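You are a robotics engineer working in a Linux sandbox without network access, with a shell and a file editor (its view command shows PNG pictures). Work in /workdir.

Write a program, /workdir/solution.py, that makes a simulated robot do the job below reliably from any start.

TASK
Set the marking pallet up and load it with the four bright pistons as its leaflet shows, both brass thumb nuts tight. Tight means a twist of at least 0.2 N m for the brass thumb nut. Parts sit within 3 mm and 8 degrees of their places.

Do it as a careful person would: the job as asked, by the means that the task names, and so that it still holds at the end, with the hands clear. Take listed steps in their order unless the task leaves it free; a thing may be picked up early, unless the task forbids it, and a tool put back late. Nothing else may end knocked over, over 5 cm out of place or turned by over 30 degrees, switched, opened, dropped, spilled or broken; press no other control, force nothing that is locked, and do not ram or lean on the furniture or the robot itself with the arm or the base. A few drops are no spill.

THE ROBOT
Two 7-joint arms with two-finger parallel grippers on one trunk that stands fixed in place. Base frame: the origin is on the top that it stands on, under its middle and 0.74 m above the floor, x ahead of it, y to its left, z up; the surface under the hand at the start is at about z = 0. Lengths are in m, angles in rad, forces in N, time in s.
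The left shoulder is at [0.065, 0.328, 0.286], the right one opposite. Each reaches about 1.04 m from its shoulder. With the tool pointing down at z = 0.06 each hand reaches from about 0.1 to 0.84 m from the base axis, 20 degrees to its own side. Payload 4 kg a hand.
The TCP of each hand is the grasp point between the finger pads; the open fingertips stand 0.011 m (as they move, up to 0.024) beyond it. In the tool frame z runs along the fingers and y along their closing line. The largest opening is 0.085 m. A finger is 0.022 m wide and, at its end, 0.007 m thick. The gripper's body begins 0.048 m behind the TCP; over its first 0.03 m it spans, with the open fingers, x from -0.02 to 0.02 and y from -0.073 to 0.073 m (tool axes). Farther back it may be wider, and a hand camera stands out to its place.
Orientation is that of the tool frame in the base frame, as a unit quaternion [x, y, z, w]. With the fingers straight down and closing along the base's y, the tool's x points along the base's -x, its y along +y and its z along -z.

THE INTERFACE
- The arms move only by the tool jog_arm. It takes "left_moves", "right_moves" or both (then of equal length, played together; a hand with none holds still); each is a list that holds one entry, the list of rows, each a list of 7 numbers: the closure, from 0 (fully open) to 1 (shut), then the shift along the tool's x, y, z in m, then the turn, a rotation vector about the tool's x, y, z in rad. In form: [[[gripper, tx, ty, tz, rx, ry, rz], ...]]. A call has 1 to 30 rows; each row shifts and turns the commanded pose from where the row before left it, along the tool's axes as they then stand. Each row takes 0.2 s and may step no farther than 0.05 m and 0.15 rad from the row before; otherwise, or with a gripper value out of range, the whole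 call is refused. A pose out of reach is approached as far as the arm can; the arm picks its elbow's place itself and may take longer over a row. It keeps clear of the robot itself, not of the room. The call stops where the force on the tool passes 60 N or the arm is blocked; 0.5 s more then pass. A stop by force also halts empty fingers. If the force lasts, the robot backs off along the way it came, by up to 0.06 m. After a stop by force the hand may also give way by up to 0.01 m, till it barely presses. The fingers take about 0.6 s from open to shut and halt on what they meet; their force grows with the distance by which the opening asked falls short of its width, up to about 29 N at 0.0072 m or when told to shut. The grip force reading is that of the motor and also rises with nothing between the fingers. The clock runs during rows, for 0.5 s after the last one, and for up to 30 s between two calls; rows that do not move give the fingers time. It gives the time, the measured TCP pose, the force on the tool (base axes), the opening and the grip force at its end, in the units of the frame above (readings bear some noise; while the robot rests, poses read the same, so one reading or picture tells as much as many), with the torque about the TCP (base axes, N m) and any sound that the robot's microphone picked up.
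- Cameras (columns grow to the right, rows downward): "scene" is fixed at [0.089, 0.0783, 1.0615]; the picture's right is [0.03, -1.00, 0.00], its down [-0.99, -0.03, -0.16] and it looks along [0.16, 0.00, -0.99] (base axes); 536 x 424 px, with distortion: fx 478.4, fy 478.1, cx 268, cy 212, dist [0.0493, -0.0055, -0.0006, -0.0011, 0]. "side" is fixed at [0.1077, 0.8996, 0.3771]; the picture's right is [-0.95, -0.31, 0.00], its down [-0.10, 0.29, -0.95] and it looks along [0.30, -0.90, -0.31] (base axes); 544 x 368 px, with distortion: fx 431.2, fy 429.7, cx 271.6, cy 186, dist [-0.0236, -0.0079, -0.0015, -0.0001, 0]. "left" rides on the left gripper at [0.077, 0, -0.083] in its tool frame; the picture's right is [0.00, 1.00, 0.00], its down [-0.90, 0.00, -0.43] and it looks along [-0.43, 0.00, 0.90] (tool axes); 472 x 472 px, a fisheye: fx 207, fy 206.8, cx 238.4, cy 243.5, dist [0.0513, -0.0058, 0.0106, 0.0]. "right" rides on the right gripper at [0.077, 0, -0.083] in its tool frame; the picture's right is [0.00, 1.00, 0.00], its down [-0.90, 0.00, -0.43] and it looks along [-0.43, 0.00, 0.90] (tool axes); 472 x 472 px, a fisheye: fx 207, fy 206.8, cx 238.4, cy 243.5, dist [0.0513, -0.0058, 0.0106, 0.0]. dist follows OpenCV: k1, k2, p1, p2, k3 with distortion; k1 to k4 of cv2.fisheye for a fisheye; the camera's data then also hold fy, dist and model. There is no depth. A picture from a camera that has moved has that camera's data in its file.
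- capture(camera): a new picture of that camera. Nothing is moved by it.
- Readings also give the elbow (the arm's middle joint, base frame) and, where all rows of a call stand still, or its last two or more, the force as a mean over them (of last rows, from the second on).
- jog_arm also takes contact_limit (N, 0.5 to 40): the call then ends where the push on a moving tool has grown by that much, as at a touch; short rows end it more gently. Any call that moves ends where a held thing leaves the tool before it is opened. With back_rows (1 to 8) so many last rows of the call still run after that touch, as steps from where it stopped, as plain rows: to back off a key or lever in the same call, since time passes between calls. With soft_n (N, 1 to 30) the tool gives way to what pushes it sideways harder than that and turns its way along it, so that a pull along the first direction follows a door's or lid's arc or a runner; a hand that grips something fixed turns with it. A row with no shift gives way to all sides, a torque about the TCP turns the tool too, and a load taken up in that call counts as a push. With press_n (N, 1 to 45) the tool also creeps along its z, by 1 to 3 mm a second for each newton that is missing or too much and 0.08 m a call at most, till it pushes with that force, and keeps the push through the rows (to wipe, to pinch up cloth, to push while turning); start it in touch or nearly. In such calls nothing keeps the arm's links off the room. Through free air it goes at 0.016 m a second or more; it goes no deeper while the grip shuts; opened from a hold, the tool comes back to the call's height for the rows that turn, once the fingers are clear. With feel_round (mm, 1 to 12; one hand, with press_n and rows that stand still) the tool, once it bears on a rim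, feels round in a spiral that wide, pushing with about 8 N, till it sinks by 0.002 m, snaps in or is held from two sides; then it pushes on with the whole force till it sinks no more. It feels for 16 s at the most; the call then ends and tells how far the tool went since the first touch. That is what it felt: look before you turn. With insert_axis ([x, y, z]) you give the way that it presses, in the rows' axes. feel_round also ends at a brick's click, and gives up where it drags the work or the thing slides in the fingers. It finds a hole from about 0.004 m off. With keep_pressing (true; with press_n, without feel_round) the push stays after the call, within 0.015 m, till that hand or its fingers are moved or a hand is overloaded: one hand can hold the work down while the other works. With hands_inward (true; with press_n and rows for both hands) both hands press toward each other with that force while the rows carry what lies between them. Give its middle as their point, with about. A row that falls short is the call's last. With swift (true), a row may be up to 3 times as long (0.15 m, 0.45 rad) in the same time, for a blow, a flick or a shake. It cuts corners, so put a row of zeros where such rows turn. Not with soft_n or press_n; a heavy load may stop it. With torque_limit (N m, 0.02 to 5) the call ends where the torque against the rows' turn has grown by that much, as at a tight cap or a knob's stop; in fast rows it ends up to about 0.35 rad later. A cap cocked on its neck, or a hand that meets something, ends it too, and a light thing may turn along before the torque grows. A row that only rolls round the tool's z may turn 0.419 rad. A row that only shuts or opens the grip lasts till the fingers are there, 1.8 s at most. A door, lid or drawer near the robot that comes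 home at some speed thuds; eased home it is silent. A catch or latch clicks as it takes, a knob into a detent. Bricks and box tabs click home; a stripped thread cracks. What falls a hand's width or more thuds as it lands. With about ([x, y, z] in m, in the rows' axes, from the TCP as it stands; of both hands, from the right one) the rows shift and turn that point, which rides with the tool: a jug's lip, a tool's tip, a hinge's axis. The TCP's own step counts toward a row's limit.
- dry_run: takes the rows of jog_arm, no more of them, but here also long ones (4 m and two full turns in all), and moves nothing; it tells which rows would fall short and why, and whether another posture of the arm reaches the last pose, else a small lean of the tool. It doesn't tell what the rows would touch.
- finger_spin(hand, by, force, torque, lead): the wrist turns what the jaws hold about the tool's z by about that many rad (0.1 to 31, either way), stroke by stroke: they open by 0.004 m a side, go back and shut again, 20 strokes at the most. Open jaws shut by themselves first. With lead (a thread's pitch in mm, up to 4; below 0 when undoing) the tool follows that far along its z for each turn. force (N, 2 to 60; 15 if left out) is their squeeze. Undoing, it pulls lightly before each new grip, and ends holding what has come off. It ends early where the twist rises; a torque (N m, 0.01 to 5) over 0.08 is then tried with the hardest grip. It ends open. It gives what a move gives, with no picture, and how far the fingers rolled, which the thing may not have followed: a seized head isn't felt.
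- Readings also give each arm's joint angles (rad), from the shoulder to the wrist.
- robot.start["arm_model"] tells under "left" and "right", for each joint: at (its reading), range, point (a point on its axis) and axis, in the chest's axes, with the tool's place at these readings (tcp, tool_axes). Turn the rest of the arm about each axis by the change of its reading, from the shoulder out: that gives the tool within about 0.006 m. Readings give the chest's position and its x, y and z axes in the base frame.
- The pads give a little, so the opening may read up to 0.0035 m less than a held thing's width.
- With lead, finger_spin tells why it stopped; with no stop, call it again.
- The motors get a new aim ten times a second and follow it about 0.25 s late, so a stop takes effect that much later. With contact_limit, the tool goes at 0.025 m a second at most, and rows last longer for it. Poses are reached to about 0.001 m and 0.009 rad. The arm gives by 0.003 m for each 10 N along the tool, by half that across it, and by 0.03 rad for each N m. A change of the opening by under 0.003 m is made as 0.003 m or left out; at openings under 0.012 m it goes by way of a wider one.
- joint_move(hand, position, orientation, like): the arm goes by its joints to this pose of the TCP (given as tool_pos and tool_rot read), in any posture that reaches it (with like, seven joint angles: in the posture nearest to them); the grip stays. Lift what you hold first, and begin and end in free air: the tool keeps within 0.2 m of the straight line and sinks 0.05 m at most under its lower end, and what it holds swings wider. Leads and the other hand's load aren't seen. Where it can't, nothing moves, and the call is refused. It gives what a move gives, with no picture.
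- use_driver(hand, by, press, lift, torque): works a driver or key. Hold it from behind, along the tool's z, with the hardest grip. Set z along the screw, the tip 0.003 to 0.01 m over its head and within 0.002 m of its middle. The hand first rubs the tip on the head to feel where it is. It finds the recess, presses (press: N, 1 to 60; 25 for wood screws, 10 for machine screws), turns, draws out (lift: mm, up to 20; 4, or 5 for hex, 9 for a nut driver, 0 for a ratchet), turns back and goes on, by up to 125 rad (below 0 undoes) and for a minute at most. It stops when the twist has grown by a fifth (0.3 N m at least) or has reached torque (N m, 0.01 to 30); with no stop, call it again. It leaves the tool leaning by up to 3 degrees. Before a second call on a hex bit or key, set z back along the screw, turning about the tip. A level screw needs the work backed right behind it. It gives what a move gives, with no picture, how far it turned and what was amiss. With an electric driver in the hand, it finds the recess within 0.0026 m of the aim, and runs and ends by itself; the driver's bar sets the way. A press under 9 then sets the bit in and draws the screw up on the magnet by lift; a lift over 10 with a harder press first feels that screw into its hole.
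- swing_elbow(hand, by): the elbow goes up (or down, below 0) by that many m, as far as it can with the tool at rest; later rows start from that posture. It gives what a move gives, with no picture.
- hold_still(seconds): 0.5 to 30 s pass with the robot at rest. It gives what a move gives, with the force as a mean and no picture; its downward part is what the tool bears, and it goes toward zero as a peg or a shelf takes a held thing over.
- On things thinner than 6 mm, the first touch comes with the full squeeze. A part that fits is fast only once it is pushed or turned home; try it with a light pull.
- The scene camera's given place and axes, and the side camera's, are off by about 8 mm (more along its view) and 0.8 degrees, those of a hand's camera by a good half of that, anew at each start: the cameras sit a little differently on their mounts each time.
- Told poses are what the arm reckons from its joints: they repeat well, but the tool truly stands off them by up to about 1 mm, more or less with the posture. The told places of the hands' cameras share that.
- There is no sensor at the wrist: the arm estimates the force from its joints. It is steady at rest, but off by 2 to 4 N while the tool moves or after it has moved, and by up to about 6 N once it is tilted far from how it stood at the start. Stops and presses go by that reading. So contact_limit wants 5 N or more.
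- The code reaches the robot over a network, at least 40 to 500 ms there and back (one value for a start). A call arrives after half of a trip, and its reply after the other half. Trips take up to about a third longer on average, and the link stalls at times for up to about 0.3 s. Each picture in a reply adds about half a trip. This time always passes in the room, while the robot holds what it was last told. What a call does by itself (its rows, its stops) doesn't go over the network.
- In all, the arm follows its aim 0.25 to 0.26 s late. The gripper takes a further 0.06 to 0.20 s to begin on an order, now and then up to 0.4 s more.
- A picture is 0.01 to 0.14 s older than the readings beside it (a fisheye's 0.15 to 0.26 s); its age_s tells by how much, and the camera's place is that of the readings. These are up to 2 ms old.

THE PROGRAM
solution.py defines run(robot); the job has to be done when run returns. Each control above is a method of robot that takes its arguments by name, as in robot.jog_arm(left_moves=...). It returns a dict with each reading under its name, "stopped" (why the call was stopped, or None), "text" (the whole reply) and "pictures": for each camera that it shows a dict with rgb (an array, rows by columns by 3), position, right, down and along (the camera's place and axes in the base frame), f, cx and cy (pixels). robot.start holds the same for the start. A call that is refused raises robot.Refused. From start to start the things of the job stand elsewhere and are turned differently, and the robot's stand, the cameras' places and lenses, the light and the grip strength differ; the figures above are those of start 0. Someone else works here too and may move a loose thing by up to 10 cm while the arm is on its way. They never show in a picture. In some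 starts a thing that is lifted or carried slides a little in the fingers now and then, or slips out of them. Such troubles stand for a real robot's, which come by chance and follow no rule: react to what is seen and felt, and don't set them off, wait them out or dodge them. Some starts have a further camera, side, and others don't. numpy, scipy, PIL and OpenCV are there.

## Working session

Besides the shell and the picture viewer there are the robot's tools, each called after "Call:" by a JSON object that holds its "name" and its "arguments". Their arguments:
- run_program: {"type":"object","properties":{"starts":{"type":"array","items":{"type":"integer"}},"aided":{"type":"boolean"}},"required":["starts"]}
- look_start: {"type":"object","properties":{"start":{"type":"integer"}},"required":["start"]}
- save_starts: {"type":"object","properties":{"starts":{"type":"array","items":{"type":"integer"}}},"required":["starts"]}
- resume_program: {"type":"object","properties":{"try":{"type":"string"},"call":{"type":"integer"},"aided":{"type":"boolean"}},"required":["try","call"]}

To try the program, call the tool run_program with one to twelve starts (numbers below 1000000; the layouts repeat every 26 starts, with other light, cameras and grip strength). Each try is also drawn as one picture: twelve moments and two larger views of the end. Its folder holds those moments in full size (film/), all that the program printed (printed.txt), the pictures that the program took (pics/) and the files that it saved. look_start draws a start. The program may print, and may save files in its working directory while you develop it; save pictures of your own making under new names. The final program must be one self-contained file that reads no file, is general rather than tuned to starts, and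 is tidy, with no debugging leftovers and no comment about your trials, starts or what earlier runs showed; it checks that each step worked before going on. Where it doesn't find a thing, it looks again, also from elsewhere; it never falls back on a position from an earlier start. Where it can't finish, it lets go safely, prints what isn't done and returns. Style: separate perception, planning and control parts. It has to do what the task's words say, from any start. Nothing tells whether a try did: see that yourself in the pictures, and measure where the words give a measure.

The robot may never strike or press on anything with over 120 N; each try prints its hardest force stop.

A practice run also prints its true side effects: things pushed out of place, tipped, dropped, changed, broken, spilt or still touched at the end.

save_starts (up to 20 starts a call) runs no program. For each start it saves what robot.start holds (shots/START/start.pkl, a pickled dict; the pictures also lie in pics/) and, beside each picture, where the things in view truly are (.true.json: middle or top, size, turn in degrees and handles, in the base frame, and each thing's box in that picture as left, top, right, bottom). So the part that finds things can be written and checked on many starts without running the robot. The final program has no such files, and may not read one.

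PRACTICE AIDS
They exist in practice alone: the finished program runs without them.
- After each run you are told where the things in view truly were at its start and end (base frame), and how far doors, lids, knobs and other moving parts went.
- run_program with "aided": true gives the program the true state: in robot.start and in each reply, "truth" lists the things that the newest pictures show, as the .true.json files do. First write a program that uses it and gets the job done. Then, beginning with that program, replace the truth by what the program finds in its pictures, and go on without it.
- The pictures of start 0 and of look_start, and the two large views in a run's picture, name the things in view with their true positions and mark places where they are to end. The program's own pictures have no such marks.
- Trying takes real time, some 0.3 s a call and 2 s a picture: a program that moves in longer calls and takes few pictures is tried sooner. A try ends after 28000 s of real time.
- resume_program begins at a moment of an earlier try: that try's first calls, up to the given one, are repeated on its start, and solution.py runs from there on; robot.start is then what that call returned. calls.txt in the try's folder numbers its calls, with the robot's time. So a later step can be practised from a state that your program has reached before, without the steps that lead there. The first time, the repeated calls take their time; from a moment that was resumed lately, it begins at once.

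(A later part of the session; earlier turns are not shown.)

```bash
cd /workdir && cat src/00_head.py src/10_geometry.py src/15_solid.py src/20_chain.py src/25_hand.py src/30_parts.py
```

```text
"""Sets the marking pallet up and loads it as its leaflet shows.

The leaflet's order: spigots, index pins, pistons, key, spacer sleeves, mask plate, thumb nuts.
The file has four layers: models of the robot and the parts, perception, planning and control.
"""

import functools
import itertools
import math
from dataclasses import dataclass, field

import cv2
import numpy as np
from scipy import ndimage
from scipy.sparse.csgraph import dijkstra
from scipy.spatial.transform import Rotation
# ======================================================================================
# Geometry
# ======================================================================================

MM = 0.001
X, Y, Z = np.eye(3)
TOOL_DOWN = np.diag([-1.0, 1.0, -1.0])


def unit(v):
    v = np.asarray(v, float)
    return v / np.maximum(np.linalg.norm(v, axis=-1, keepdims=True), 1e-12)


def norm(v):
    return np.linalg.norm(v, axis=-1)


def wrap(angle, period=2 * np.pi):
    return (angle + period / 2) % period - period / 2


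def turn(axis, angle):
    """Rotation matrices about one unit axis by any array of angles."""
    k = np.array([[0, -axis[2], axis[1]], [axis[2], 0, -axis[0]], [-axis[1], axis[0], 0.0]])
    angle = np.asarray(angle, float)[..., None, None]
    return np.eye(3) + np.sin(angle) * k + (1 - np.cos(angle)) * (k @ k)


def rotation(rotvec):
    return Rotation.from_rotvec(rotvec).as_matrix()


def rotvec(matrix):
    return Rotation.from_matrix(matrix).as_rotvec()


def pose(position=(0, 0, 0), matrix=None):
    """Homogeneous transforms; arrays of positions or matrices give arrays of them."""
    position = np.asarray(position, float)
    matrix = np.eye(3) if matrix is None else np.asarray(matrix, float)
    out = np.zeros(np.broadcast_shapes(position.shape[:-1], matrix.shape[:-2]) + (4, 4))
    out[..., :3, :3], out[..., :3, 3], out[..., 3, 3] = matrix, position, 1
    return out


def flat_pose(x, y, z, yaw=0.0):
    return pose((x, y, z), turn(Z, yaw))


def inverse(frame):
    back = np.swapaxes(frame[..., :3, :3], -1, -2)
    return pose(-np.einsum("...ij,...j->...i", back, frame[..., :3, 3]), back)


def apply(frame, points):
    """Points (n, 3) carried by one transform or by each of an array of them."""
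    points = np.asarray(points, float)
    if frame.ndim == 2:
        return points @ frame[:3, :3].T + frame[:3, 3]
    return points @ np.swapaxes(frame[..., :3, :3], -1, -2) + frame[..., None, :3, 3]


def shifted(frame, offset):
    out = frame.copy()
    out[..., :3, 3] += offset
    return out


def turned(frame, matrix, about):
    """A pose after a rotation, given in base axes, about a point."""
    about = np.asarray(about, float)
    return pose(about - matrix @ about, matrix) @ frame


def between(a, b, share):
    """Poses on the straight way from a to b."""
    share = np.asarray(share, float)[..., None]
    spin = rotation(share * rotvec(a[:3, :3].T @ b[:3, :3]))
    return pose(a[:3, 3] + share * (b[:3, 3] - a[:3, 3]), a[:3, :3] @ spin)


def gap(a, b):
    """Distance and angle between two poses."""
    return norm(a[:3, 3] - b[:3, 3]), norm(rotvec(a[:3, :3].T @ b[:3, :3]))


def yaw_of(frame):
    return math.atan2(frame[1, 0] - frame[0, 1], frame[0, 0] + frame[1, 1])


def tilt_of(frame):
    return np.arccos(np.clip(frame[..., 2, 2], -1, 1))


def swing(a, b):
    """The shortest rotation that takes direction a to direction b."""
    axis = np.cross(a, b)
    if norm(axis) < 1e-9:
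        axis = np.cross(a, X if abs(a[0]) < 0.9 else Y) * 1e-9
    return turn(unit(axis), math.atan2(norm(axis), float(np.dot(a, b))))
@dataclass
class Solid:
    """A body made of blocks and rods, each with its own axes; a rod lies along its own z."""

    centre: np.ndarray = field(default_factory=lambda: np.zeros((0, 3)))
    axes: np.ndarray = field(default_factory=lambda: np.zeros((0, 3, 3)))
    half: np.ndarray = field(default_factory=lambda: np.zeros((0, 3)))
    round: np.ndarray = field(default_factory=lambda: np.zeros(0, bool))

    def __len__(self):
        return len(self.half)

    def __add__(self, other):
        return Solid(*(np.concatenate(p) for p in zip(vars(self).values(), vars(other).values())))

    def __getitem__(self, which):
        return Solid(*(values[which] for values in vars(self).values()))

    def moved(self, frame):
        return Solid(apply(frame, self.centre), frame[:3, :3] @ self.axes, self.half, self.round)

    def grown(self, margin):
        return Solid(self.centre, self.axes, self.half + margin, self.round)

    def around(self, points, margin):
        """The pieces that may come within a margin of any of the points."""
        points = points.reshape(-1, 3)
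        extent = np.einsum("nij,nj->ni", np.abs(self.axes), self.half) + margin
        return self[((self.centre + extent > points.min(axis=0))
                     & (self.centre - extent < points.max(axis=0))).all(axis=1)]

    def _local(self, points):
        """The three coordinates of the points in each piece's own axes."""
        return [points @ self.axes[:, :, i].T - np.sum(self.centre * self.axes[:, :, i], axis=1)
                for i in range(3)]

    def distances(self, points):
        """Signed distance of each point from each piece."""
        x, y, z = (np.abs(c) for c in self._local(points))
        x = np.where(self.round, np.sqrt(x * x + y * y), x) - self.half[:, 0]
        y = np.where(self.round, -1.0, y - self.half[:, 1])
        z = z - self.half[:, 2]
        outside = np.sqrt(np.maximum(x, 0) ** 2 + np.maximum(y, 0) ** 2 + np.maximum(z, 0) ** 2)
        return outside + np.minimum(np.maximum(np.maximum(x, y), z), 0)

    def distance(self, points):
        return self.distances(points).min(axis=-1, initial=1.0)

    def entry(self, eye, points):
        """Where the ray from the eye through each point first enters: 1 is at the point."""
        start = self._local(np.asarray(eye, float))
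        way = [np.where(np.abs(c - s) < 1e-12, 1e-12, c - s)
               for c, s in zip(self._local(points), start)]
        first, last = 0.0, np.inf
        for s, w, half in zip(start, way, self.half.T):
            a, b = (-half - s) / w, (half - s) / w
            first, last = np.maximum(first, np.minimum(a, b)), np.minimum(last, np.maximum(a, b))
        square = way[0] ** 2 + way[1] ** 2
        middle = -(start[0] * way[0] + start[1] * way[1]) / square
        spread = middle ** 2 - (start[0] ** 2 + start[1] ** 2 - self.half[:, 0] ** 2) / square
        root = np.where(self.round, np.where(spread < 0, -1, np.sqrt(np.abs(spread))), np.inf)
        first, last = np.maximum(first, middle - root), np.minimum(last, middle + root)
        return np.where(first < last, first, np.inf).min(axis=-1, initial=np.inf)

    def hull(self):
        """Points round both ends of each piece."""
        angle = np.arange(16) * np.pi / 8
        ring = np.stack([np.cos(angle), np.sin(angle)], axis=-1)
        ring = np.where(self.round[:, None, None], ring, ring / np.abs(ring).max(axis=1)[:, None])
        ends = [np.concatenate([ring, np.full((len(self), 16, 1), end)], axis=-1) for end in (-1, 1)]
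        local = np.concatenate(ends, axis=1) * self.half[:, None]
        return local @ np.swapaxes(self.axes, 1, 2) + self.centre[:, None]

    def balls(self, grain):
        """Balls (x, y, z, radius) that fill the pieces; none is smaller than the grain."""
        out = [np.zeros((0, 4))]
        for centre, axes, half, is_round in zip(*vars(self).values()):
            radius = max(half.min(), grain)
            reach = np.maximum(half - np.minimum(radius, np.maximum(half.min(), 0.6 * grain)), 0)
            steps = [np.linspace(-r, r, 1 + math.ceil(1.4 * r / radius)) for r in reach]
            points = np.stack(np.meshgrid(*steps), axis=-1).reshape(-1, 3)
            if is_round:
                points[:, :2] *= np.minimum(1, reach[0] / (norm(points[:, :2]) + 1e-9))[:, None]
            out.append(np.column_stack([points @ axes.T + centre, np.full(len(points), radius)]))
        return np.concatenate(out)

    def creases(self, spacing):
        """Points along all sharp edges, and the edges' directions there."""
        points, tangents = [np.zeros((0, 3))], [np.zeros((0, 3))]
        for centre, axes, half, is_round in zip(*vars(self).values()):
            if is_round:
                edges = [circle(half[0], end * half[2] * Z, Z, spacing) for end in (-1, 1)]
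            else:
                edges = [line(np.roll([-1, a, b], i) * half, np.roll([1, a, b], i) * half, spacing)
                         for i in range(3) for a in (-1, 1) for b in (-1, 1)]
            points += [p @ axes.T + centre for p, _ in edges]
            tangents += [t @ axes.T for _, t in edges]
        return np.concatenate(points), np.concatenate(tangents)

    def flanks(self, eye, spacing):
        """Points and directions along the lines where the eye's rays graze the rods."""
        edges = [(np.zeros((0, 3)), np.zeros((0, 3)))]
        for centre, axes, half, _ in zip(*vars(self[self.round]).values()):
            x, y, _ = (eye - centre) @ axes
            if math.hypot(x, y) > 1.05 * half[0]:
                for side in (-1, 1):
                    angle = math.atan2(y, x) + side * math.acos(half[0] / math.hypot(x, y))
                    foot = centre + half[0] * axes @ [math.cos(angle), math.sin(angle), 0]
                    edges.append(line(foot - half[2] * axes[:, 2], foot + half[2] * axes[:, 2], spacing))
        return tuple(np.concatenate(values) for values in zip(*edges))


def circle(radius, centre, normal, spacing):
    angle = np.linspace(0, 2 * np.pi, max(12, int(2 * np.pi * radius / spacing)), endpoint=False)
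    outward = turn(Z, angle)[:, :, 0] @ swing(Z, normal).T
    return centre + radius * outward, np.cross(normal, outward)


def line(a, b, spacing):
    count = max(1, int(norm(b - a) / spacing))
    share = (np.arange(count)[:, None] + 0.5) / count
    return a + share * (b - a), np.tile(unit(b - a), (count, 1))


def piece(centre, half, is_round=False, axes=None):
    axes = np.eye(3) if axes is None else axes
    return Solid(np.array([centre], float), axes[None], np.array([half], float), np.array([is_round]))


def block(x, y, z):
    """A block from its extents along the three axes, in mm."""
    low, high = np.array([x, y, z], float).T * MM
    return piece((low + high) / 2, (high - low) / 2)


def rod(diameter, z, x=0.0, y=0.0):
    """An upright rod from its diameter and its extent in height, in mm."""
    return piece(np.array([x, y, sum(z) / 2]) * MM,
                 np.array([diameter, diameter, z[1] - z[0]]) * MM / 2, True)


def bar(a, b, radius):
    """A rod from one point to another, in m."""
    a, b = np.asarray(a, float), np.asarray(b, float)
    return piece((a + b) / 2, (radius, radius, norm(b - a) / 2), True, swing(Z, unit(b - a)))


def joined(solids):
    return sum(solids, Solid())
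# ======================================================================================
# Model of the robot
# ======================================================================================


class Chain:
    """Kinematics of one seven-joint arm, for whole arrays of postures at once."""

    def __init__(self, model, chest):
        points = np.array(model["point"] + [model["tcp"]], float)
        axes = unit(model["axis"])
        tool = np.array(model["tool_axes"], float).T
        for i in range(6, -1, -1):
            back = turn(axes[i], -model["at"][i])
            points[i + 1:] = (points[i + 1:] - points[i]) @ back.T + points[i]
            axes[i + 1:] = axes[i + 1:] @ back.T
            tool = back @ tool
        points += chest
        self.points, self.axes = points[:7], np.round(axes)
        self.home = pose(points[7], np.round(tool))
        self.low, self.high = np.array(model["range"], float).T
        self.sense = self.axes.sum(axis=1)
        self.shoulder = np.array([*points[0, :2], points[1, 2]])
        self.upper, self.fore, self.hand = np.diff(points[[1, 3, 5, 7], 2])

    def links(self, q):
        frame, out = np.eye(4), []
        for i in range(7):
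            spin = turn(self.axes[i], q[..., i])
            frame = frame @ pose(self.points[i] - spin @ self.points[i], spin)
            out.append(frame)
        return out

    def tool(self, q):
        return self.links(q)[-1] @ self.home

    def joints(self, q):
        """Shoulder, elbow and wrist centres and the tool's pose."""
        links = self.links(q)
        places = [apply(links[i], [[*self.shoulder[:2], self.points[i, 2]]])[..., 0, :]
                  for i in (1, 3, 5)]
        return (*places, links[-1] @ self.home)

    def refine(self, q, goal, rounds=5):
        """The least change of posture that brings the tool to its goal, and what is left over."""
        for i in range(rounds + 1):
            links = self.links(q)
            tool = links[-1] @ self.home
            spin = 0.5 * np.cross(tool[..., :3, :3], goal[..., :3, :3], axis=-2).sum(axis=-1)
            miss = np.concatenate([goal[..., :3, 3] - tool[..., :3, 3], 0.3 * spin], axis=-1)
            if i == rounds:
                return q, norm(miss)
            columns = []
            for link, axis, point in zip(links, self.axes, self.points):
                axis = link[..., :3, :3] @ axis
                lever = tool[..., :3, 3] - link[..., :3, :3] @ point - link[..., :3, 3]
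                columns.append(np.concatenate([np.cross(axis, lever), 0.3 * axis], axis=-1))
            jacobian = np.stack(columns, axis=-1)
            back = np.swapaxes(jacobian, -1, -2)
            step = back @ np.linalg.solve(jacobian @ back + 2e-5 * np.eye(6), miss[..., None])
            q = q + np.clip(step[..., 0], -0.3, 0.3)

    def solve(self, goal, swivel):
        """Postures with the elbow swivelled out of the upright plane, and whether they exist."""
        reach = goal[..., :3, 3] - self.hand * goal[..., :3, 2] - self.shoulder
        span, along = norm(reach), unit(reach)
        aside = unit(np.cross(Z, along))
        up = np.cross(along, aside)
        cosine = (self.upper ** 2 + span ** 2 - self.fore ** 2) / (2 * self.upper * span)
        lift = np.arccos(np.clip(cosine, -1, 0.9999))[..., None]
        swivel = np.asarray(swivel, float)[..., None]
        upper = along * np.cos(lift) + np.sin(lift) * (up * np.cos(swivel) + aside * np.sin(swivel))
        fore = unit(reach - self.upper * upper)
        lean = np.where(np.sum(upper * along * [1, 1, 0], axis=-1) < 0, -1.0, 1.0)
        a1, a2 = self._polar(upper, lean)
        frame = turn(Z, a1) @ turn(Y, a2)
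        a3, a4 = self._polar(np.einsum("...ji,...j->...i", frame, fore), 1.0)
        frame = frame @ turn(Z, a3) @ turn(Y, a4)
        rest = np.swapaxes(frame, -1, -2) @ goal[..., :3, :3] @ self.home[:3, :3].T
        a5, a6 = self._polar(rest[..., 2], np.where(rest[..., 0, 2] < 0, -1.0, 1.0))
        rest = np.swapaxes(turn(Z, a5) @ turn(Y, a6), -1, -2) @ rest
        a7 = np.arctan2(rest[..., 1, 0], rest[..., 0, 0])
        q = np.stack([a1, a2, a3, a4, a5, a6, a7], axis=-1) * self.sense
        q, miss = self.refine(q, goal, 2)
        q = wrap(q)
        return q, (miss < 1.5 * MM) & (cosine < 1)

    @staticmethod
    def _polar(direction, sign):
        x, y, z = np.moveaxis(direction, -1, 0)
        return np.arctan2(sign * y, sign * x), sign * np.arccos(np.clip(z, -1, 1))

    def slack(self, q):
        """How far each joint is from its nearer limit."""
        return np.minimum(q - self.low, self.high - q)
FULL_OPENING = 0.0853
PAD_WIDTH, PAD_LENGTH = 0.022, 0.0375
HAND_CAMERA = np.array([0.077, 0.0, -0.083])


def fingertip(opening):
    """How far the fingertips stand beyond the TCP; they move on an arc as they shut."""
    return math.sqrt(0.0575 ** 2 - (0.037 - (FULL_OPENING - opening) / 2) ** 2) - 0.033


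def hand_solid(opening):
    """The fingers, their links and the palm, in the tool's axes."""
    inner, tip = opening / 2 / MM, fingertip(opening) / MM
    shut = 0.8 * (1 - opening / FULL_OPENING)
    crank = (30.6 + 31.7 * math.cos(shut - 0.12), -83.5 + 31.7 * math.sin(shut - 0.12))
    heel, knuckle = (inner + 7.5, tip - 44.5), (inner + 25.5, tip - 51)
    links = [((13.2, -77.5), heel, 19.5), (heel, knuckle, 14), ((inner + 9, tip - 32), knuckle, 8),
             (knuckle, crank, 14), ((30.6, -83.5), crank, 14)]
    finger = (block((-11, 11), (inner, inner + 7), (tip - 37.5, tip))
              + block((-8.5, 8.5), (inner + 7, inner + 14), (tip - 45, tip - 5)))
    for a, b, half_width in links:
        a, b = np.array([0, *a]) * MM, np.array([0, *b]) * MM
        finger += piece((a + b) / 2, (half_width * MM, 6 * MM, norm(b - a) / 2 + 5 * MM),
                        axes=turn(X, math.atan2(a[1] - b[1], b[2] - a[2])))
    palm = (block((-20, 20), (-24, 24), (-80, -57)) + block((-30, 30), (-40, 40), (-100, -72))
            + rod(78, (-150, -84)))
    return finger + finger.moved(flat_pose(0, 0, 0, np.pi)) + palm


def camera_mounts():
    """The hand's camera on its bracket and the wrist's own sensor head, in the tool's axes."""
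    return (block((64, 96), (-15, 15), (-102, -72)) + block((30, 80), (-8, 8), (-125, -100))
            + block((30, 85), (-50, 50), (-175, -140)))


def stand_solid(chains):
    """What never moves of the robot: the camera boom and the columns of the arms."""
    boom = (rod(104, (0, 60)) + block((-140, 62), (-32, 32), (55, 115))
            + bar((-0.11, 0, 0.1), (-0.3, 0, 0.72), 0.035) + bar((-0.3, 0, 0.72), (0.0, 0, 0.92), 0.05))
    return boom + joined(bar(c.shoulder * [1, 1, 0], c.shoulder + 0.05 * Z, 0.049) for c in chains)


def arm_solid(chain, q):
    """The links of one arm, from the shoulder to the back of the hand."""
    shoulder, elbow, wrist, tool = chain.joints(q)
    links = [(shoulder, elbow, 0.058), (elbow, wrist, 0.052), (wrist, apply(tool, -0.19 * Z), 0.046)]
    return joined(bar(a - unit(b - a) * r, b + unit(b - a) * r, r) for a, b, r in links)
# ======================================================================================
# Models of the parts (sizes in mm; a part's origin is the middle of the face it seats on)
# ======================================================================================


class Mark:
    """A circle on a face; the named colour layer is higher inside it (sign 1) or outside (-1)."""

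    def __init__(self, diameter, centre, layer="shade", sign=1, normal=Z, spacing=2.0):
        self.layer, self.sign, self.normal = layer, sign, np.asarray(normal, float)
        self.points, self.tangents = circle(
            diameter * MM / 2, np.array(centre) * MM, self.normal, spacing * MM)


class Model:
    """A thing as the cameras see it: (colour, solid) pairs, the most striking first, and marks."""

    def __init__(self, paints, marks=(), spacing=1.5):
        self.paints, self.marks, self.spacing = paints, list(marks), spacing * MM
        self.colour, self.blob = paints[0]
        self.solid = joined(solid for _, solid in paints)
        self.creases = self.solid.creases(self.spacing)
        self.hull = self.solid.hull().reshape(-1, 3)
        self.middle = self.blob.centre[0]
        self.radius = norm(self.hull - self.middle).max()
        self.blob_radius = norm(self.blob.hull() - self.middle).max()


@dataclass(eq=False)
class Kind:
    """A kind of part: how it looks and lies, where it is gripped and where it belongs."""

    name: str
    model: Model
    symmetry: int    # how many turns about its z look alike; 0 for any
    width: float     # between the fingers, which close along its y unless it is round there
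    face: tuple      # where the fingers hold it: half length (0 if round), lowest and highest z
    goals: list      # its places, in the pallet's axes
    entry: float     # how far above its place it meets what takes it
    leans: tuple = ()
    falls: tuple = (90, 180)
    push: float = 8.0

    @property
    def is_round(self):
        return self.face[0] == 0

    def twin(self, frame, near, any_turn=False):
        """A pose turned about its own axis, as far as that makes no difference, to be near another."""
        yaw = yaw_of(inverse(frame) @ near)
        if self.symmetry and not any_turn:
            yaw -= wrap(yaw, 2 * np.pi / self.symmetry)
        return frame @ flat_pose(0, 0, 0, yaw)

    def mismatch(self, a, b, any_turn=False):
        """Distance and angle between two poses of this kind, but for its symmetry."""
        middle = pose(self.model.middle)
        return gap(self.twin(a, b, any_turn) @ middle, b @ middle)


PALLET_TOP, KIT_TOP = 0.018, 0.020
SEATS = {"blue": [(-40, -40), (40, 40)], "red": [(40, -40), (-40, 40)]}
PIN_HOLES = [(x, y) for y in (-82, 82) for x in (-40, 40)]
STUDS = [(-88, 0), (88, 0)]
SOCKET = (86, -84)
STUD_HEIGHT, TAB_HEIGHT, CROWN_HEIGHT, SLEEVE_HEIGHT, MASK_HEIGHT = 72, 5.5, 52, 53, 3
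THREAD_PITCH, NUT_TORQUE = 1.25, 0.32


def places(points, height):
    """Upright poses on the pallet, each with its -y toward the pallet's nearer long side."""
    return [flat_pose(x * MM, y * MM, height * MM, np.pi if y > 0 else 0.0) for x, y in points]


def pallet_model():
    marks = [Mark(6.4, (x, y, 0)) for x, y in PIN_HOLES]
    for colour, hole in (("blue", 14.4), ("red", 11.4)):
        for x, y in SEATS[colour]:
            marks += [Mark(37.6, (x, y, 0.4), colour, spacing=3), Mark(hole, (x, y, 0), spacing=3),
                      Mark(24.1, (x, y, 0.4), colour, -1, spacing=3)]
    x, y = SOCKET
    return Model([("grey", block((-106, 106), (-100, 100), (-18, 0))),
                  ("shade", block((x - 15.3, x + 15.3), (y - 6.3, y + 6.3), (0, 12))),
                  (None, joined(rod(8, (0, STUD_HEIGHT - 1), x, y) for x, y in STUDS))], marks, 4)


def spigot(colour, disc, height, step, blade, stub):
    body = (rod(disc, (0, height)) + rod(step, (height, height + 4))
            + block((-blade / 2, blade / 2), (-6.1, 6.1), (height + 4, height + 17.8))
            + block((-8.7, 8.7), (-51.3, -15), (0, TAB_HEIGHT)))
    model = Model([(colour, body), (None, rod(stub, (-10, 0)))], [Mark(6.4, (0, -42, TAB_HEIGHT), None)])
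    return Kind(colour + " spigot", model, 1, 0.0124, (10, height + 6.5, height + 17),
                places(SEATS[colour], 0), 0.010, leans=(13, 24, 35), falls=(60, 100, 160, 180))


def piston(name, colour, diameter, height):
    scale = diameter / 52
    marks = [Mark(28 * scale, (0, 0, height), None)]
    marks += [Mark(14 * scale, (0, side * 24 * scale, 19.5 * scale), normal=side * Y) for side in (-1, 1)]
    model = Model([("grey", rod(diameter - 1.1, (height - 0.1, height))),
                   (None, rod(diameter, (0, height - 0.6)))], marks)
    return Kind(name + " piston", model, 2, diameter * MM, (0, height - 17, height - 1),
                places(SEATS[colour], CROWN_HEIGHT - height), 0.018)


def mask_plate():
    holes = [(44, SEATS["blue"]), (36, SEATS["red"]), (9, STUDS)]
    marks = [Mark(size, (x, y, MASK_HEIGHT), "slate", -1, spacing=3) for size, spots in holes for x, y in spots]
    model = Model([("yellow", block((-20, 20), (-5.8, 5.8), (MASK_HEIGHT, 25))),
                   ("slate", block((-102, 102), (-72, 72), (0, MASK_HEIGHT)))], marks, 3)
    return Kind("mask plate", model, 2, 0.012, (18, 7, 24), places([(0, 0)], SLEEVE_HEIGHT),
                (STUD_HEIGHT - SLEEVE_HEIGHT) * MM, leans=(8, 18), falls=())


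PALLET = pallet_model()
KIT = Model([("paper", block((-98, 98), (-145, 145), (-20, 0)))], spacing=8)
LEAFLET_SLOPE = pose(matrix=turn(Y, math.radians(32)))
LEAFLET = Model([("paper", block((0, 3), (-210, 210), (0, 312)).moved(LEAFLET_SLOPE))], spacing=10)
LEAFLET_STAND = block((0, 160), (-213, 213), (0, 312)).moved(LEAFLET_SLOPE)

BLUE_SPIGOT = spigot("blue", 52.8, 6, 45, 29, 14)
RED_SPIGOT = spigot("red", 44.6, 13, 37.8, 24, 11)
PIN = Kind("index pin", Model([("yellow", rod(13.8, (0.3, 17.8))), (None, rod(6, (-14, 0.3)))], spacing=1.2),
           0, 0.014, (0, 6, 17.5), places(PIN_HOLES, TAB_HEIGHT), 0.014, falls=(70, 90, 180))
WIDE_PISTON = piston("wide", "blue", 52, 46)
NARROW_PISTON = piston("narrow", "red", 44, 39)
KEY = Kind("key", Model([("green", block((-11.7, 11.7), (-3.2, 3.2), (0, 38.5)))]),
           2, 0.0064, (10, 22, 37), places([SOCKET], 0), 0.012)
SLEEVE = Kind("spacer sleeve", Model([("dark", rod(17.6, (0, SLEEVE_HEIGHT)))], [Mark(9.2, (0, 0, SLEEVE_HEIGHT))]),
              0, 0.0174, (0, 33, 52), places(STUDS, 0), STUD_HEIGHT * MM, falls=(90,))
MASK = mask_plate()
NUT = Kind("thumb nut", Model([("yellow", rod(26.6, (6, 16))), (None, rod(14, (0, 6)))], [Mark(8.2, (0, 0, 16))]),
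           0, 0.0266, (0, 6.5, 15.5), places(STUDS, SLEEVE_HEIGHT + MASK_HEIGHT),
           (STUD_HEIGHT - SLEEVE_HEIGHT - MASK_HEIGHT) * MM, falls=(45, 90, 180))
STEPS = (BLUE_SPIGOT, RED_SPIGOT, PIN, WIDE_PISTON, NARROW_PISTON, KEY, SLEEVE, MASK, NUT)
```

```bash
cd /workdir && cat src/40_camera.py src/45_fit.py src/47_calibrate.py src/50_layout.py
```

```text
# ======================================================================================
# Perception: cameras and colours
# ======================================================================================


LAYERS = ("red", "blue", "yellow", "green", "grey", "shade", "slate", "dark", "wood", "paper")
EDGE_NOISE = 0.5


def ramp(value, low, high):
    return np.clip((value - low) / (high - low), 0, 1)


class View:
    """One picture with its camera's place and lens."""

    def __init__(self, picture, blockers):
        self.blockers, self.trust = blockers, 0.2
        self.rgb = np.asarray(picture["rgb"], np.float32)
        left, _, right = np.linalg.svd(
            np.array([picture["right"], picture["down"], picture["along"]], float).T)
        self.told = pose(picture["position"], left @ right)
        self.frame = self.told
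        self.focal = np.array([picture["f"], picture.get("fy", picture["f"])], float)
        self.centre = np.array([picture["cx"], picture["cy"]], float)
        self.dist = np.zeros(5)
        self.dist[:len(picture.get("dist", []))] = picture.get("dist", [])
        self.fisheye = picture.get("model") == "fisheye"
        self.valid = np.ones(self.rgb.shape[:2], np.float32)
        if self.fisheye:
            rows, columns = np.indices(self.valid.shape)
            radius = np.hypot(columns - self.centre[0], rows - self.centre[1])
            self.valid[radius > min(self.valid.shape) / 2 + 3] = 0
        self.layers, self.open = {}, None

    @property
    def eye(self):
        return self.frame[:3, 3]

    def lens(self, local):
        """Pixels of points that are given in the camera's axes."""
        x, y, z = np.moveaxis(local, -1, 0)
        k = self.dist
        if self.fisheye:
            radius = np.hypot(x, y) + 1e-12
            angle = np.arctan2(radius, z)
            t = angle * angle
            scale = angle * (1 + t * (k[0] + t * (k[1] + t * (k[2] + t * k[3])))) / radius
            a, b = x * scale, y * scale
        else:
            z = np.maximum(z, 1e-3)
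            x, y = np.clip(x / z, -1.5, 1.5), np.clip(y / z, -1.5, 1.5)
            t = x * x + y * y
            scale = 1 + t * (k[0] + t * (k[1] + t * k[4]))
            a = x * scale + 2 * k[2] * x * y + k[3] * (t + 2 * x * x)
            b = y * scale + k[2] * (t + 2 * y * y) + 2 * k[3] * x * y
        return np.stack([a, b], axis=-1) * self.focal + self.centre

    def project(self, points):
        return self.lens((np.asarray(points, float) - self.eye) @ self.frame[:3, :3])

    def rays(self, pixels):
        seen = (np.asarray(pixels, float) - self.centre) / self.focal
        guess = seen.copy()
        for _ in range(12):
            if self.fisheye:
                angle = norm(guess)[..., None]
                local = np.concatenate([unit(guess) * np.sin(angle), np.cos(angle)], axis=-1)
            else:
                local = unit(np.concatenate([guess, np.ones_like(guess[..., :1])], axis=-1))
            guess = guess + 0.7 * (seen - (self.lens(local) - self.centre) / self.focal)
        return local @ self.frame[:3, :3].T

    def on_level(self, pixels, height):
        """Where the rays of these pixels meet a level plane."""
        rays = self.rays(pixels)
        return self.eye + rays * ((height - self.eye[2]) / np.minimum(rays[..., 2:], -1e-3))

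    def pixel_size(self, point):
        return norm(np.asarray(point) - self.eye) / self.focal[0]

    @staticmethod
    def sample(image, pixels, method=cv2.INTER_LINEAR):
        pixels = np.asarray(pixels, np.float32)
        flat = pixels.reshape(-1, 2)
        width = min(len(flat), 4096)
        if not width:
            return np.zeros(pixels.shape[:-1] + image.shape[2:], image.dtype)
        padded = np.resize(flat, (-(-len(flat) // width), width, 2))
        values = cv2.remap(image, padded, None, method, borderMode=cv2.BORDER_CONSTANT)
        values = values.reshape((-1,) + image.shape[2:])[:len(flat)]
        return values.reshape(pixels.shape[:-1] + image.shape[2:])

    def sees(self, points):
        return self.sample(self.valid, self.project(points)) > 0.99

    def covered_by(self, solid):
        """Which pixels show a solid, with a small rim."""
        rows, columns = np.mgrid[1.5:self.valid.shape[0]:4, 1.5:self.valid.shape[1]:4]
        hit = solid.entry(self.eye, self.eye + self.rays(np.stack([columns, rows], axis=-1))) < 2
        hit = cv2.resize(hit.astype(np.float32), self.valid.shape[::-1])
        return (cv2.dilate(hit, np.ones((5, 5))) > 0.1).astype(np.float32)

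    def unblocked(self):
        """Which pixels show the room and not the robot."""
        if self.open is None:
            self.open = self.valid * (1 - self.covered_by(self.blockers.grown(3 * MM)))
        return self.open

    def layer(self, name):
        """How much each pixel looks like a colour; shade and slate only count as differences."""
        if not self.layers:
            red, green, blue = np.moveaxis(np.log(cv2.GaussianBlur(self.rgb, (0, 0), 0.6) + 4), -1, 0)
            warm, gold, light = red - green, green - blue, np.maximum(np.maximum(red, green), blue)
            grey = ramp(np.abs(warm + gold), 0.34, 0.16) * ramp(np.abs(warm), 0.22, 0.1)
            wood = ramp(warm, 0.06, 0.11) * ramp(warm, 0.4, 0.3) * ramp(gold, 0.08, 0.14) * ramp(gold, 0.5, 0.4)
            lit = (wood > 0.9) & (self.valid > 0)
            light -= np.percentile(light[lit], 75) if lit.any() else light.mean()
            self.layers = {
                "red": ramp(warm, 0.35, 0.75) * ramp(gold - warm, 0.1, -0.1),
                "blue": ramp(-warm - gold, 0.3, 0.7) * ramp(gold, -0.05, -0.2),
                "yellow": ramp(gold, 0.45, 0.85) * ramp(gold - warm, 0.1, 0.3) * ramp(warm, -0.2, -0.05),
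                "green": ramp(np.minimum(-warm, gold), 0.12, 0.32),
                "grey": grey * ramp(light, -0.75, -0.45),
                "shade": -1.2 * light,
                "slate": 0.6 * grey - light,
                "dark": grey * ramp(light, -0.2, -0.5),
                "wood": wood * ramp(light, -0.75, -0.5),
                "paper": ramp(warm, 0.13, 0.08) * ramp(np.abs(gold), 0.3, 0.22) * ramp(light, -0.1, 0.15),
            }
        return self.layers[name].astype(np.float32, copy=False)
CREASE, ANY_EDGE = -2, -1


@dataclass
class Edges:
    """Edges of a model as found in one picture."""

    points: np.ndarray
    slopes: np.ndarray
    offsets: np.ndarray
    found: np.ndarray
    weights: np.ndarray

    def jacobian(self, anchor):
        """Pixels that each edge moves per shift along and turn about the anchor's axes."""
        lever = np.cross(self.points - anchor[:3, 3], self.slopes)
        return np.hstack([self.slopes @ anchor[:3, :3], lever @ anchor[:3, :3]])

    def hits(self):
        return self.found * np.exp(-0.5 * (self.offsets / 0.9) ** 2)

    def support(self):
        return np.sum(self.hits() * self.weights) / (self.weights.sum() + 1)


def visible_edges(view, model, frame, blockers):
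    """The model's edge points in sight, their normals, and which colour layer falls across each."""
    eye = apply(inverse(frame), view.eye)
    points, tangents = (np.concatenate(p) for p in zip(model.creases, model.solid.flanks(eye, model.spacing)))
    normals = unit(np.cross(tangents, points - eye))
    probe = 1.5 * normals * (norm(points - eye) / view.focal[0])[:, None]
    layers = np.full(len(points), CREASE)
    for colour, solid in model.paints[::-1]:
        if colour:
            on_it = np.abs(solid.distance(points)) < 0.05 * MM
            behind, ahead = (np.isfinite(solid.entry(eye, points + s * probe)) for s in (-1, 1))
            outline = on_it & (behind != ahead)
            normals[outline & ahead] *= -1
            layers[outline] = LAYERS.index(colour)
    for mark in model.marks:
        facing = unit(eye - mark.points) @ mark.normal > 0.3
        outward = np.cross(mark.tangents, mark.normal)[facing] * mark.sign
        across = unit(np.cross(mark.tangents, mark.points - eye))[facing]
        across *= np.sign(np.sum(across * outward, axis=1))[:, None]
        points, normals = np.vstack([points, mark.points[facing]]), np.vstack([normals, across])
        layers = np.append(layers, np.full(len(across), LAYERS.index(mark.layer) if mark.layer else ANY_EDGE))
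    free = model.solid.grown(-0.02 * MM).entry(eye, points) > 1
    points, normals, layers = apply(frame, points[free]), normals[free] @ frame[:3, :3].T, layers[free]
    size = view.pixel_size(points)[:, None]
    free = view.sees(points)
    for side in (-1.5, 1.5):
        free &= blockers.entry(view.eye, points + side * size * normals) > 1
    return points[free], normals[free], layers[free]


def find_edges(view, model, frame, blockers, reach):
    """Searches across each of the model's edges, as far as reach pixels, for the real one."""
    points, normals, layers = visible_edges(view, model, frame, blockers)
    if not len(points):
        return Edges(points, normals, *np.zeros((3, 0)))
    pixels = view.project(points)
    along = unit(view.project(points + 1e-5 * np.cross(normals, unit(points - view.eye))) - pixels)
    across = along[:, ::-1] * [1, -1]
    scale = np.sum((view.project(points + 1e-5 * normals) - pixels) * across, axis=1) / 1e-5
    across *= np.sign(scale)[:, None]
    steps = np.arange(-math.ceil(reach * 3) - 4, math.ceil(reach * 3) + 5) / 3
    track = pixels[:, None] + steps[:, None] * across[:, None]
    colour = sum(view.sample(view.rgb, track + s * along[:, None], cv2.INTER_CUBIC) for s in (-0.7, 0.7))
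    contrast = norm(colour[:, 5:-1] - colour[:, 1:-5]) / 2
    gate = np.full(contrast.shape, 1.0)
    for index in set(layers[layers >= 0]):
        level = view.sample(view.layer(LAYERS[index]), track[layers == index])
        gate[layers == index] = np.clip((level[:, :-6] - level[:, 6:]) / 0.25, 0, 1)
    steps = steps[3:-3]
    left, peak, right = contrast[:, :-2], contrast[:, 1:-1], contrast[:, 2:]
    strength = np.where((peak >= left) & (peak > right), peak * gate[:, 1:-1], 0)
    best = np.argmax(np.sqrt(strength) * np.exp(-0.5 * (steps[1:-1] / reach) ** 2), axis=1)
    left, peak, right, strength = (v[np.arange(len(best)), best] for v in (left, peak, right, strength))
    offsets = steps[best + 1] + np.clip((left - right) / (left - 2 * peak + right - 1e-6), -1, 1) / 6
    found = np.clip((strength - 5) / 12, 0, 1)
    return Edges(points, normals * np.abs(scale)[:, None], offsets, found, np.where(layers == CREASE, 0.35, 1))


def robust_step(jacobian, offsets, weights, spread, pull, scale):
    """The step that best explains the offsets, against a prior that pulls it back to -pull."""
    step = np.zeros(len(spread))
    for width in (2 * scale, scale, scale, scale):
        share = weights / (1 + ((offsets - jacobian @ step) / width) ** 2) ** 2 / EDGE_NOISE ** 2
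        information = (jacobian.T * share) @ jacobian + np.diag(spread ** -2.0)
        step = np.linalg.solve(information, jacobian.T @ (share * offsets) - pull / spread ** 2)
    return step


def twist(step):
    return pose(step[:3], rotation(step[3:]))


@dataclass
class Fit:
    """A pose found from edges; for each picture, the share that agree and how many were in sight."""

    frame: np.ndarray
    supports: list
    counts: list

    @property
    def support(self):
        return np.dot(self.supports, self.counts) / (sum(self.counts) + 1e-9)


def fit_edges(model, frame, sights, spread, reaches=(3, 2, 1.5, 1.5), axes=None):
    """Moves a model till its edges lie on those of some pictures, given with what blocks them.

    spread is the prior's standard deviation (mm and degrees) along and about the given axes.
    """
    spread = np.concatenate([np.array(spread[:3]) * MM, np.radians(spread[3:])]) + 1e-7
    anchor = pose(apply(frame, model.middle), np.eye(3) if axes is None else axes)
    total = np.zeros(6)
    for reach in reaches:
        edges = [find_edges(view, model, frame, blockers, reach) for view, blockers in sights]
        weights = np.concatenate([e.found * e.weights for e in edges])
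        step = robust_step(np.vstack([e.jacobian(anchor) for e in edges]),
                           np.concatenate([e.offsets for e in edges]), weights, spread, total, reach / 2)
        frame = anchor @ twist(step) @ inverse(anchor) @ frame
        for e in edges:
            e.offsets -= e.jacobian(anchor) @ step
        anchor[:3, 3] = apply(frame, model.middle)
        total += step
    return Fit(frame, [e.support() for e in edges], [e.weights.sum() for e in edges])
def calibrate(sights, pallet):
    """Finds how a hand's camera truly sits on its mount, and the pallet's pose with it."""
    spread = np.array([0.03, 0.03, 0.02 * MM, 0.001, 0.001, 0.1] + [0.005] * 3 + [0.015] * 3)
    mount, total = np.eye(4), np.zeros(12)
    for reach in (14, 10, 7, 4, 3, 2, 1.5, 1.5):
        edges = [find_edges(view, PALLET, pallet, blockers, reach) for view, blockers in sights]
        rows = [np.hstack([e.jacobian(pallet), -e.jacobian(view.frame)])
                for e, (view, _) in zip(edges, sights)]
        step = robust_step(np.vstack(rows), np.concatenate([e.offsets for e in edges]),
                           np.concatenate([e.found * e.weights for e in edges]), spread, total, reach / 2)
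        pallet, mount, total = pallet @ twist(step[:6]), mount @ twist(step[6:]), total + step
        for view, _ in sights:
            view.frame = view.told @ mount
    return mount, Fit(pallet, [e.support() for e in edges], [e.weights.sum() for e in edges])
# ======================================================================================
# Perception: the bench, the pallet, the kit board and the leaflets
# ======================================================================================

CELL = 0.005
GRID_X, GRID_Y = np.arange(-0.25, 0.95, CELL), np.arange(-0.9, 1.3, CELL)


def plan_of(views, layer, height):
    """A colour layer as seen from above at one height, and how well each cell was seen."""
    cells = np.stack(np.broadcast_arrays(GRID_X[:, None], GRID_Y, height), axis=-1)
    total, weight = np.zeros((2,) + cells.shape[:2], np.float32)
    for view in views:
        pixels = view.project(cells)
        drop = unit(view.eye - cells)[..., 2]
        share = view.sample(view.unblocked(), pixels) * ramp(drop, 0.1, 0.6) * view.trust
        share *= (2 * MM / np.maximum(view.pixel_size(cells), MM)) ** 2
        total += share * view.sample(view.layer(layer), pixels)
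        weight += share
    return total / (weight + 1e-6), weight > 0.03


def stamp(probes, yaws):
    """How well a pattern of (plan, points, weight) probes matches at each cell, and at which yaw."""
    best = np.full((len(GRID_X), len(GRID_Y)), -np.inf, np.float32)
    best_yaw, rim = np.zeros_like(best), 64
    padded = [np.pad(plan * np.float32(weight / len(points)), rim) for plan, points, weight in probes]
    for yaw in yaws:
        score = np.zeros_like(best)
        for plan, (_, points, _) in zip(padded, probes):
            for i, j in np.round(points @ turn(Z, yaw)[:2, :2].T / CELL).astype(int) + rim:
                score += plan[i:i + score.shape[0], j:j + score.shape[1]]
        best_yaw[score > best] = yaw
        best = np.maximum(best, score)
    return best, best_yaw


def peak_of(score, yaws, height):
    i, j = np.unravel_index(np.argmax(score), score.shape)
    return score[i, j], flat_pose(GRID_X[i], GRID_Y[j], height, float(yaws[i, j]))


def signed_plan(views, layer, height):
    """1 where the colour is, -1 where it is not, and 0 where nothing was seen."""
    plan, seen = plan_of(views, layer, height)
    return (2 * plan - 1) * seen


def rectangle(half_x, half_y, spacing):
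    corners = np.array([(half_x, half_y), (-half_x, half_y), (-half_x, -half_y), (half_x, -half_y)])
    return np.vstack([line(a, b, spacing)[0] for a, b in zip(corners, np.roll(corners, 1, axis=0))])


def find_pallet(view):
    """Looks for the pallet's coloured rings and its outline in one picture."""
    probes = [(signed_plan([view], "grey", PALLET_TOP), rectangle(0.095, 0.09, 0.06), 0.25),
              (signed_plan([view], "grey", PALLET_TOP), rectangle(0.118, 0.112, 0.06), -0.15)]
    for colour, seats in SEATS.items():
        rings = [circle(0.0155, np.array([x, y, 0]) * MM, Z, 1)[0][::2, :2] for x, y in seats]
        probes.append((plan_of([view], colour, PALLET_TOP)[0], np.vstack(rings), 0.5))
    _, frame = peak_of(*stamp(probes, np.radians(np.arange(0, 180, 4))), PALLET_TOP)
    return fit_pallet([(view, view.blockers)], frame)


def fit_pallet(sights, frame):
    """Fits the pallet both ways round; only its socket tells them apart."""
    twins = [frame, frame @ flat_pose(0, 0, 0, np.pi)]
    fits = [fit_edges(PALLET, twin, sights, (10, 10, 8, 1, 1, 5), (6, 4, 3, 2, 1.5)) for twin in twins]
    socket = Model(PALLET.paints[1:2])
    return max(fits, key=lambda fit: fit.support + 0.3 * fit_edges(
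        socket, fit.frame, sights, (1, 1, 0, 0, 0, 0), (2,)).support)


def find_kit(views, pallet):
    plan = signed_plan(views, "paper", KIT_TOP)
    cells = np.stack(np.broadcast_arrays(GRID_X[:, None], GRID_Y, 0.01), axis=-1)
    plan[PALLET.blob.moved(pallet).distance(cells) < 0.005] = -1
    probes = [(plan, rectangle(0.088, 0.135, 0.04), 0.4), (plan, rectangle(0.04, 0.08, 0.06), 0.2),
              (plan, rectangle(0.108, 0.155, 0.04), -0.4)]
    score, frame = peak_of(*stamp(probes, np.radians(np.arange(0, 180, 3))), KIT_TOP)
    sights = [(view, view.blockers) for view in views if view.trust == 1]
    if score < 0.45:
        return None
    return fit_edges(KIT, frame, sights, (8, 8, 0, 0, 0, 3), (5, 3, 2)).frame if sights else frame


def find_leaflets(views):
    """The leaflets stand at the bench's far side, leaning back, and face the robot."""
    probes = []
    for up in (0.012, 0.08, 0.15, 0.22, 0.29):
        x, _, z = apply(LEAFLET_SLOPE, up * Z)
        plan = signed_plan(views, "paper", z)
        probes += [(plan, np.array([(x, -0.2), (x, 0.2)]), 0.05), (plan, np.array([(x, -0.222), (x, 0.222)]), -0.05)]
    across = np.linspace(-0.2, 0.2, 9)
    for up, weight in ((0.008, 0.2), (-0.012, -0.2), (0.304, 0.05), (0.325, -0.05)):
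        x, _, z = apply(LEAFLET_SLOPE, up * Z)
        probes.append((signed_plan(views, "paper", z), np.stack(np.broadcast_arrays(x, across), -1), weight))
    score, yaws = stamp(probes, np.radians(np.arange(-24, 25, 2)))
    score[GRID_X < 0.35] = 0
    sights, leaflets = [(view, view.blockers) for view in views if view.trust == 1], []
    while len(leaflets) < 2:
        match, frame = peak_of(score, yaws, 0.0)
        if match < 0.42:
            break
        if sights:
            frame = fit_edges(LEAFLET, frame, sights, (8, 8, 0, 0, 0, 2), (5, 3, 2)).frame
        leaflets.append(frame)
        score[:, np.abs(GRID_Y - frame[1, 3]) < 0.42] = 0
    return leaflets


def find_bench_end(views, beyond):
    """The y of the bench's left end: the longest line past a given y where the wood gives out."""
    wood, seen = plan_of(views, "wood", 0.0)
    step = (wood[:, :-4] - wood[:, 4:]) * (seen[:, :-4] & seen[:, 4:])
    score = ndimage.uniform_filter1d(step.sum(axis=0), 3) * (GRID_Y[2:-2] > beyond)
    return GRID_Y[2:-2][np.argmax(score)] if score.max() * CELL > 0.1 else None
```

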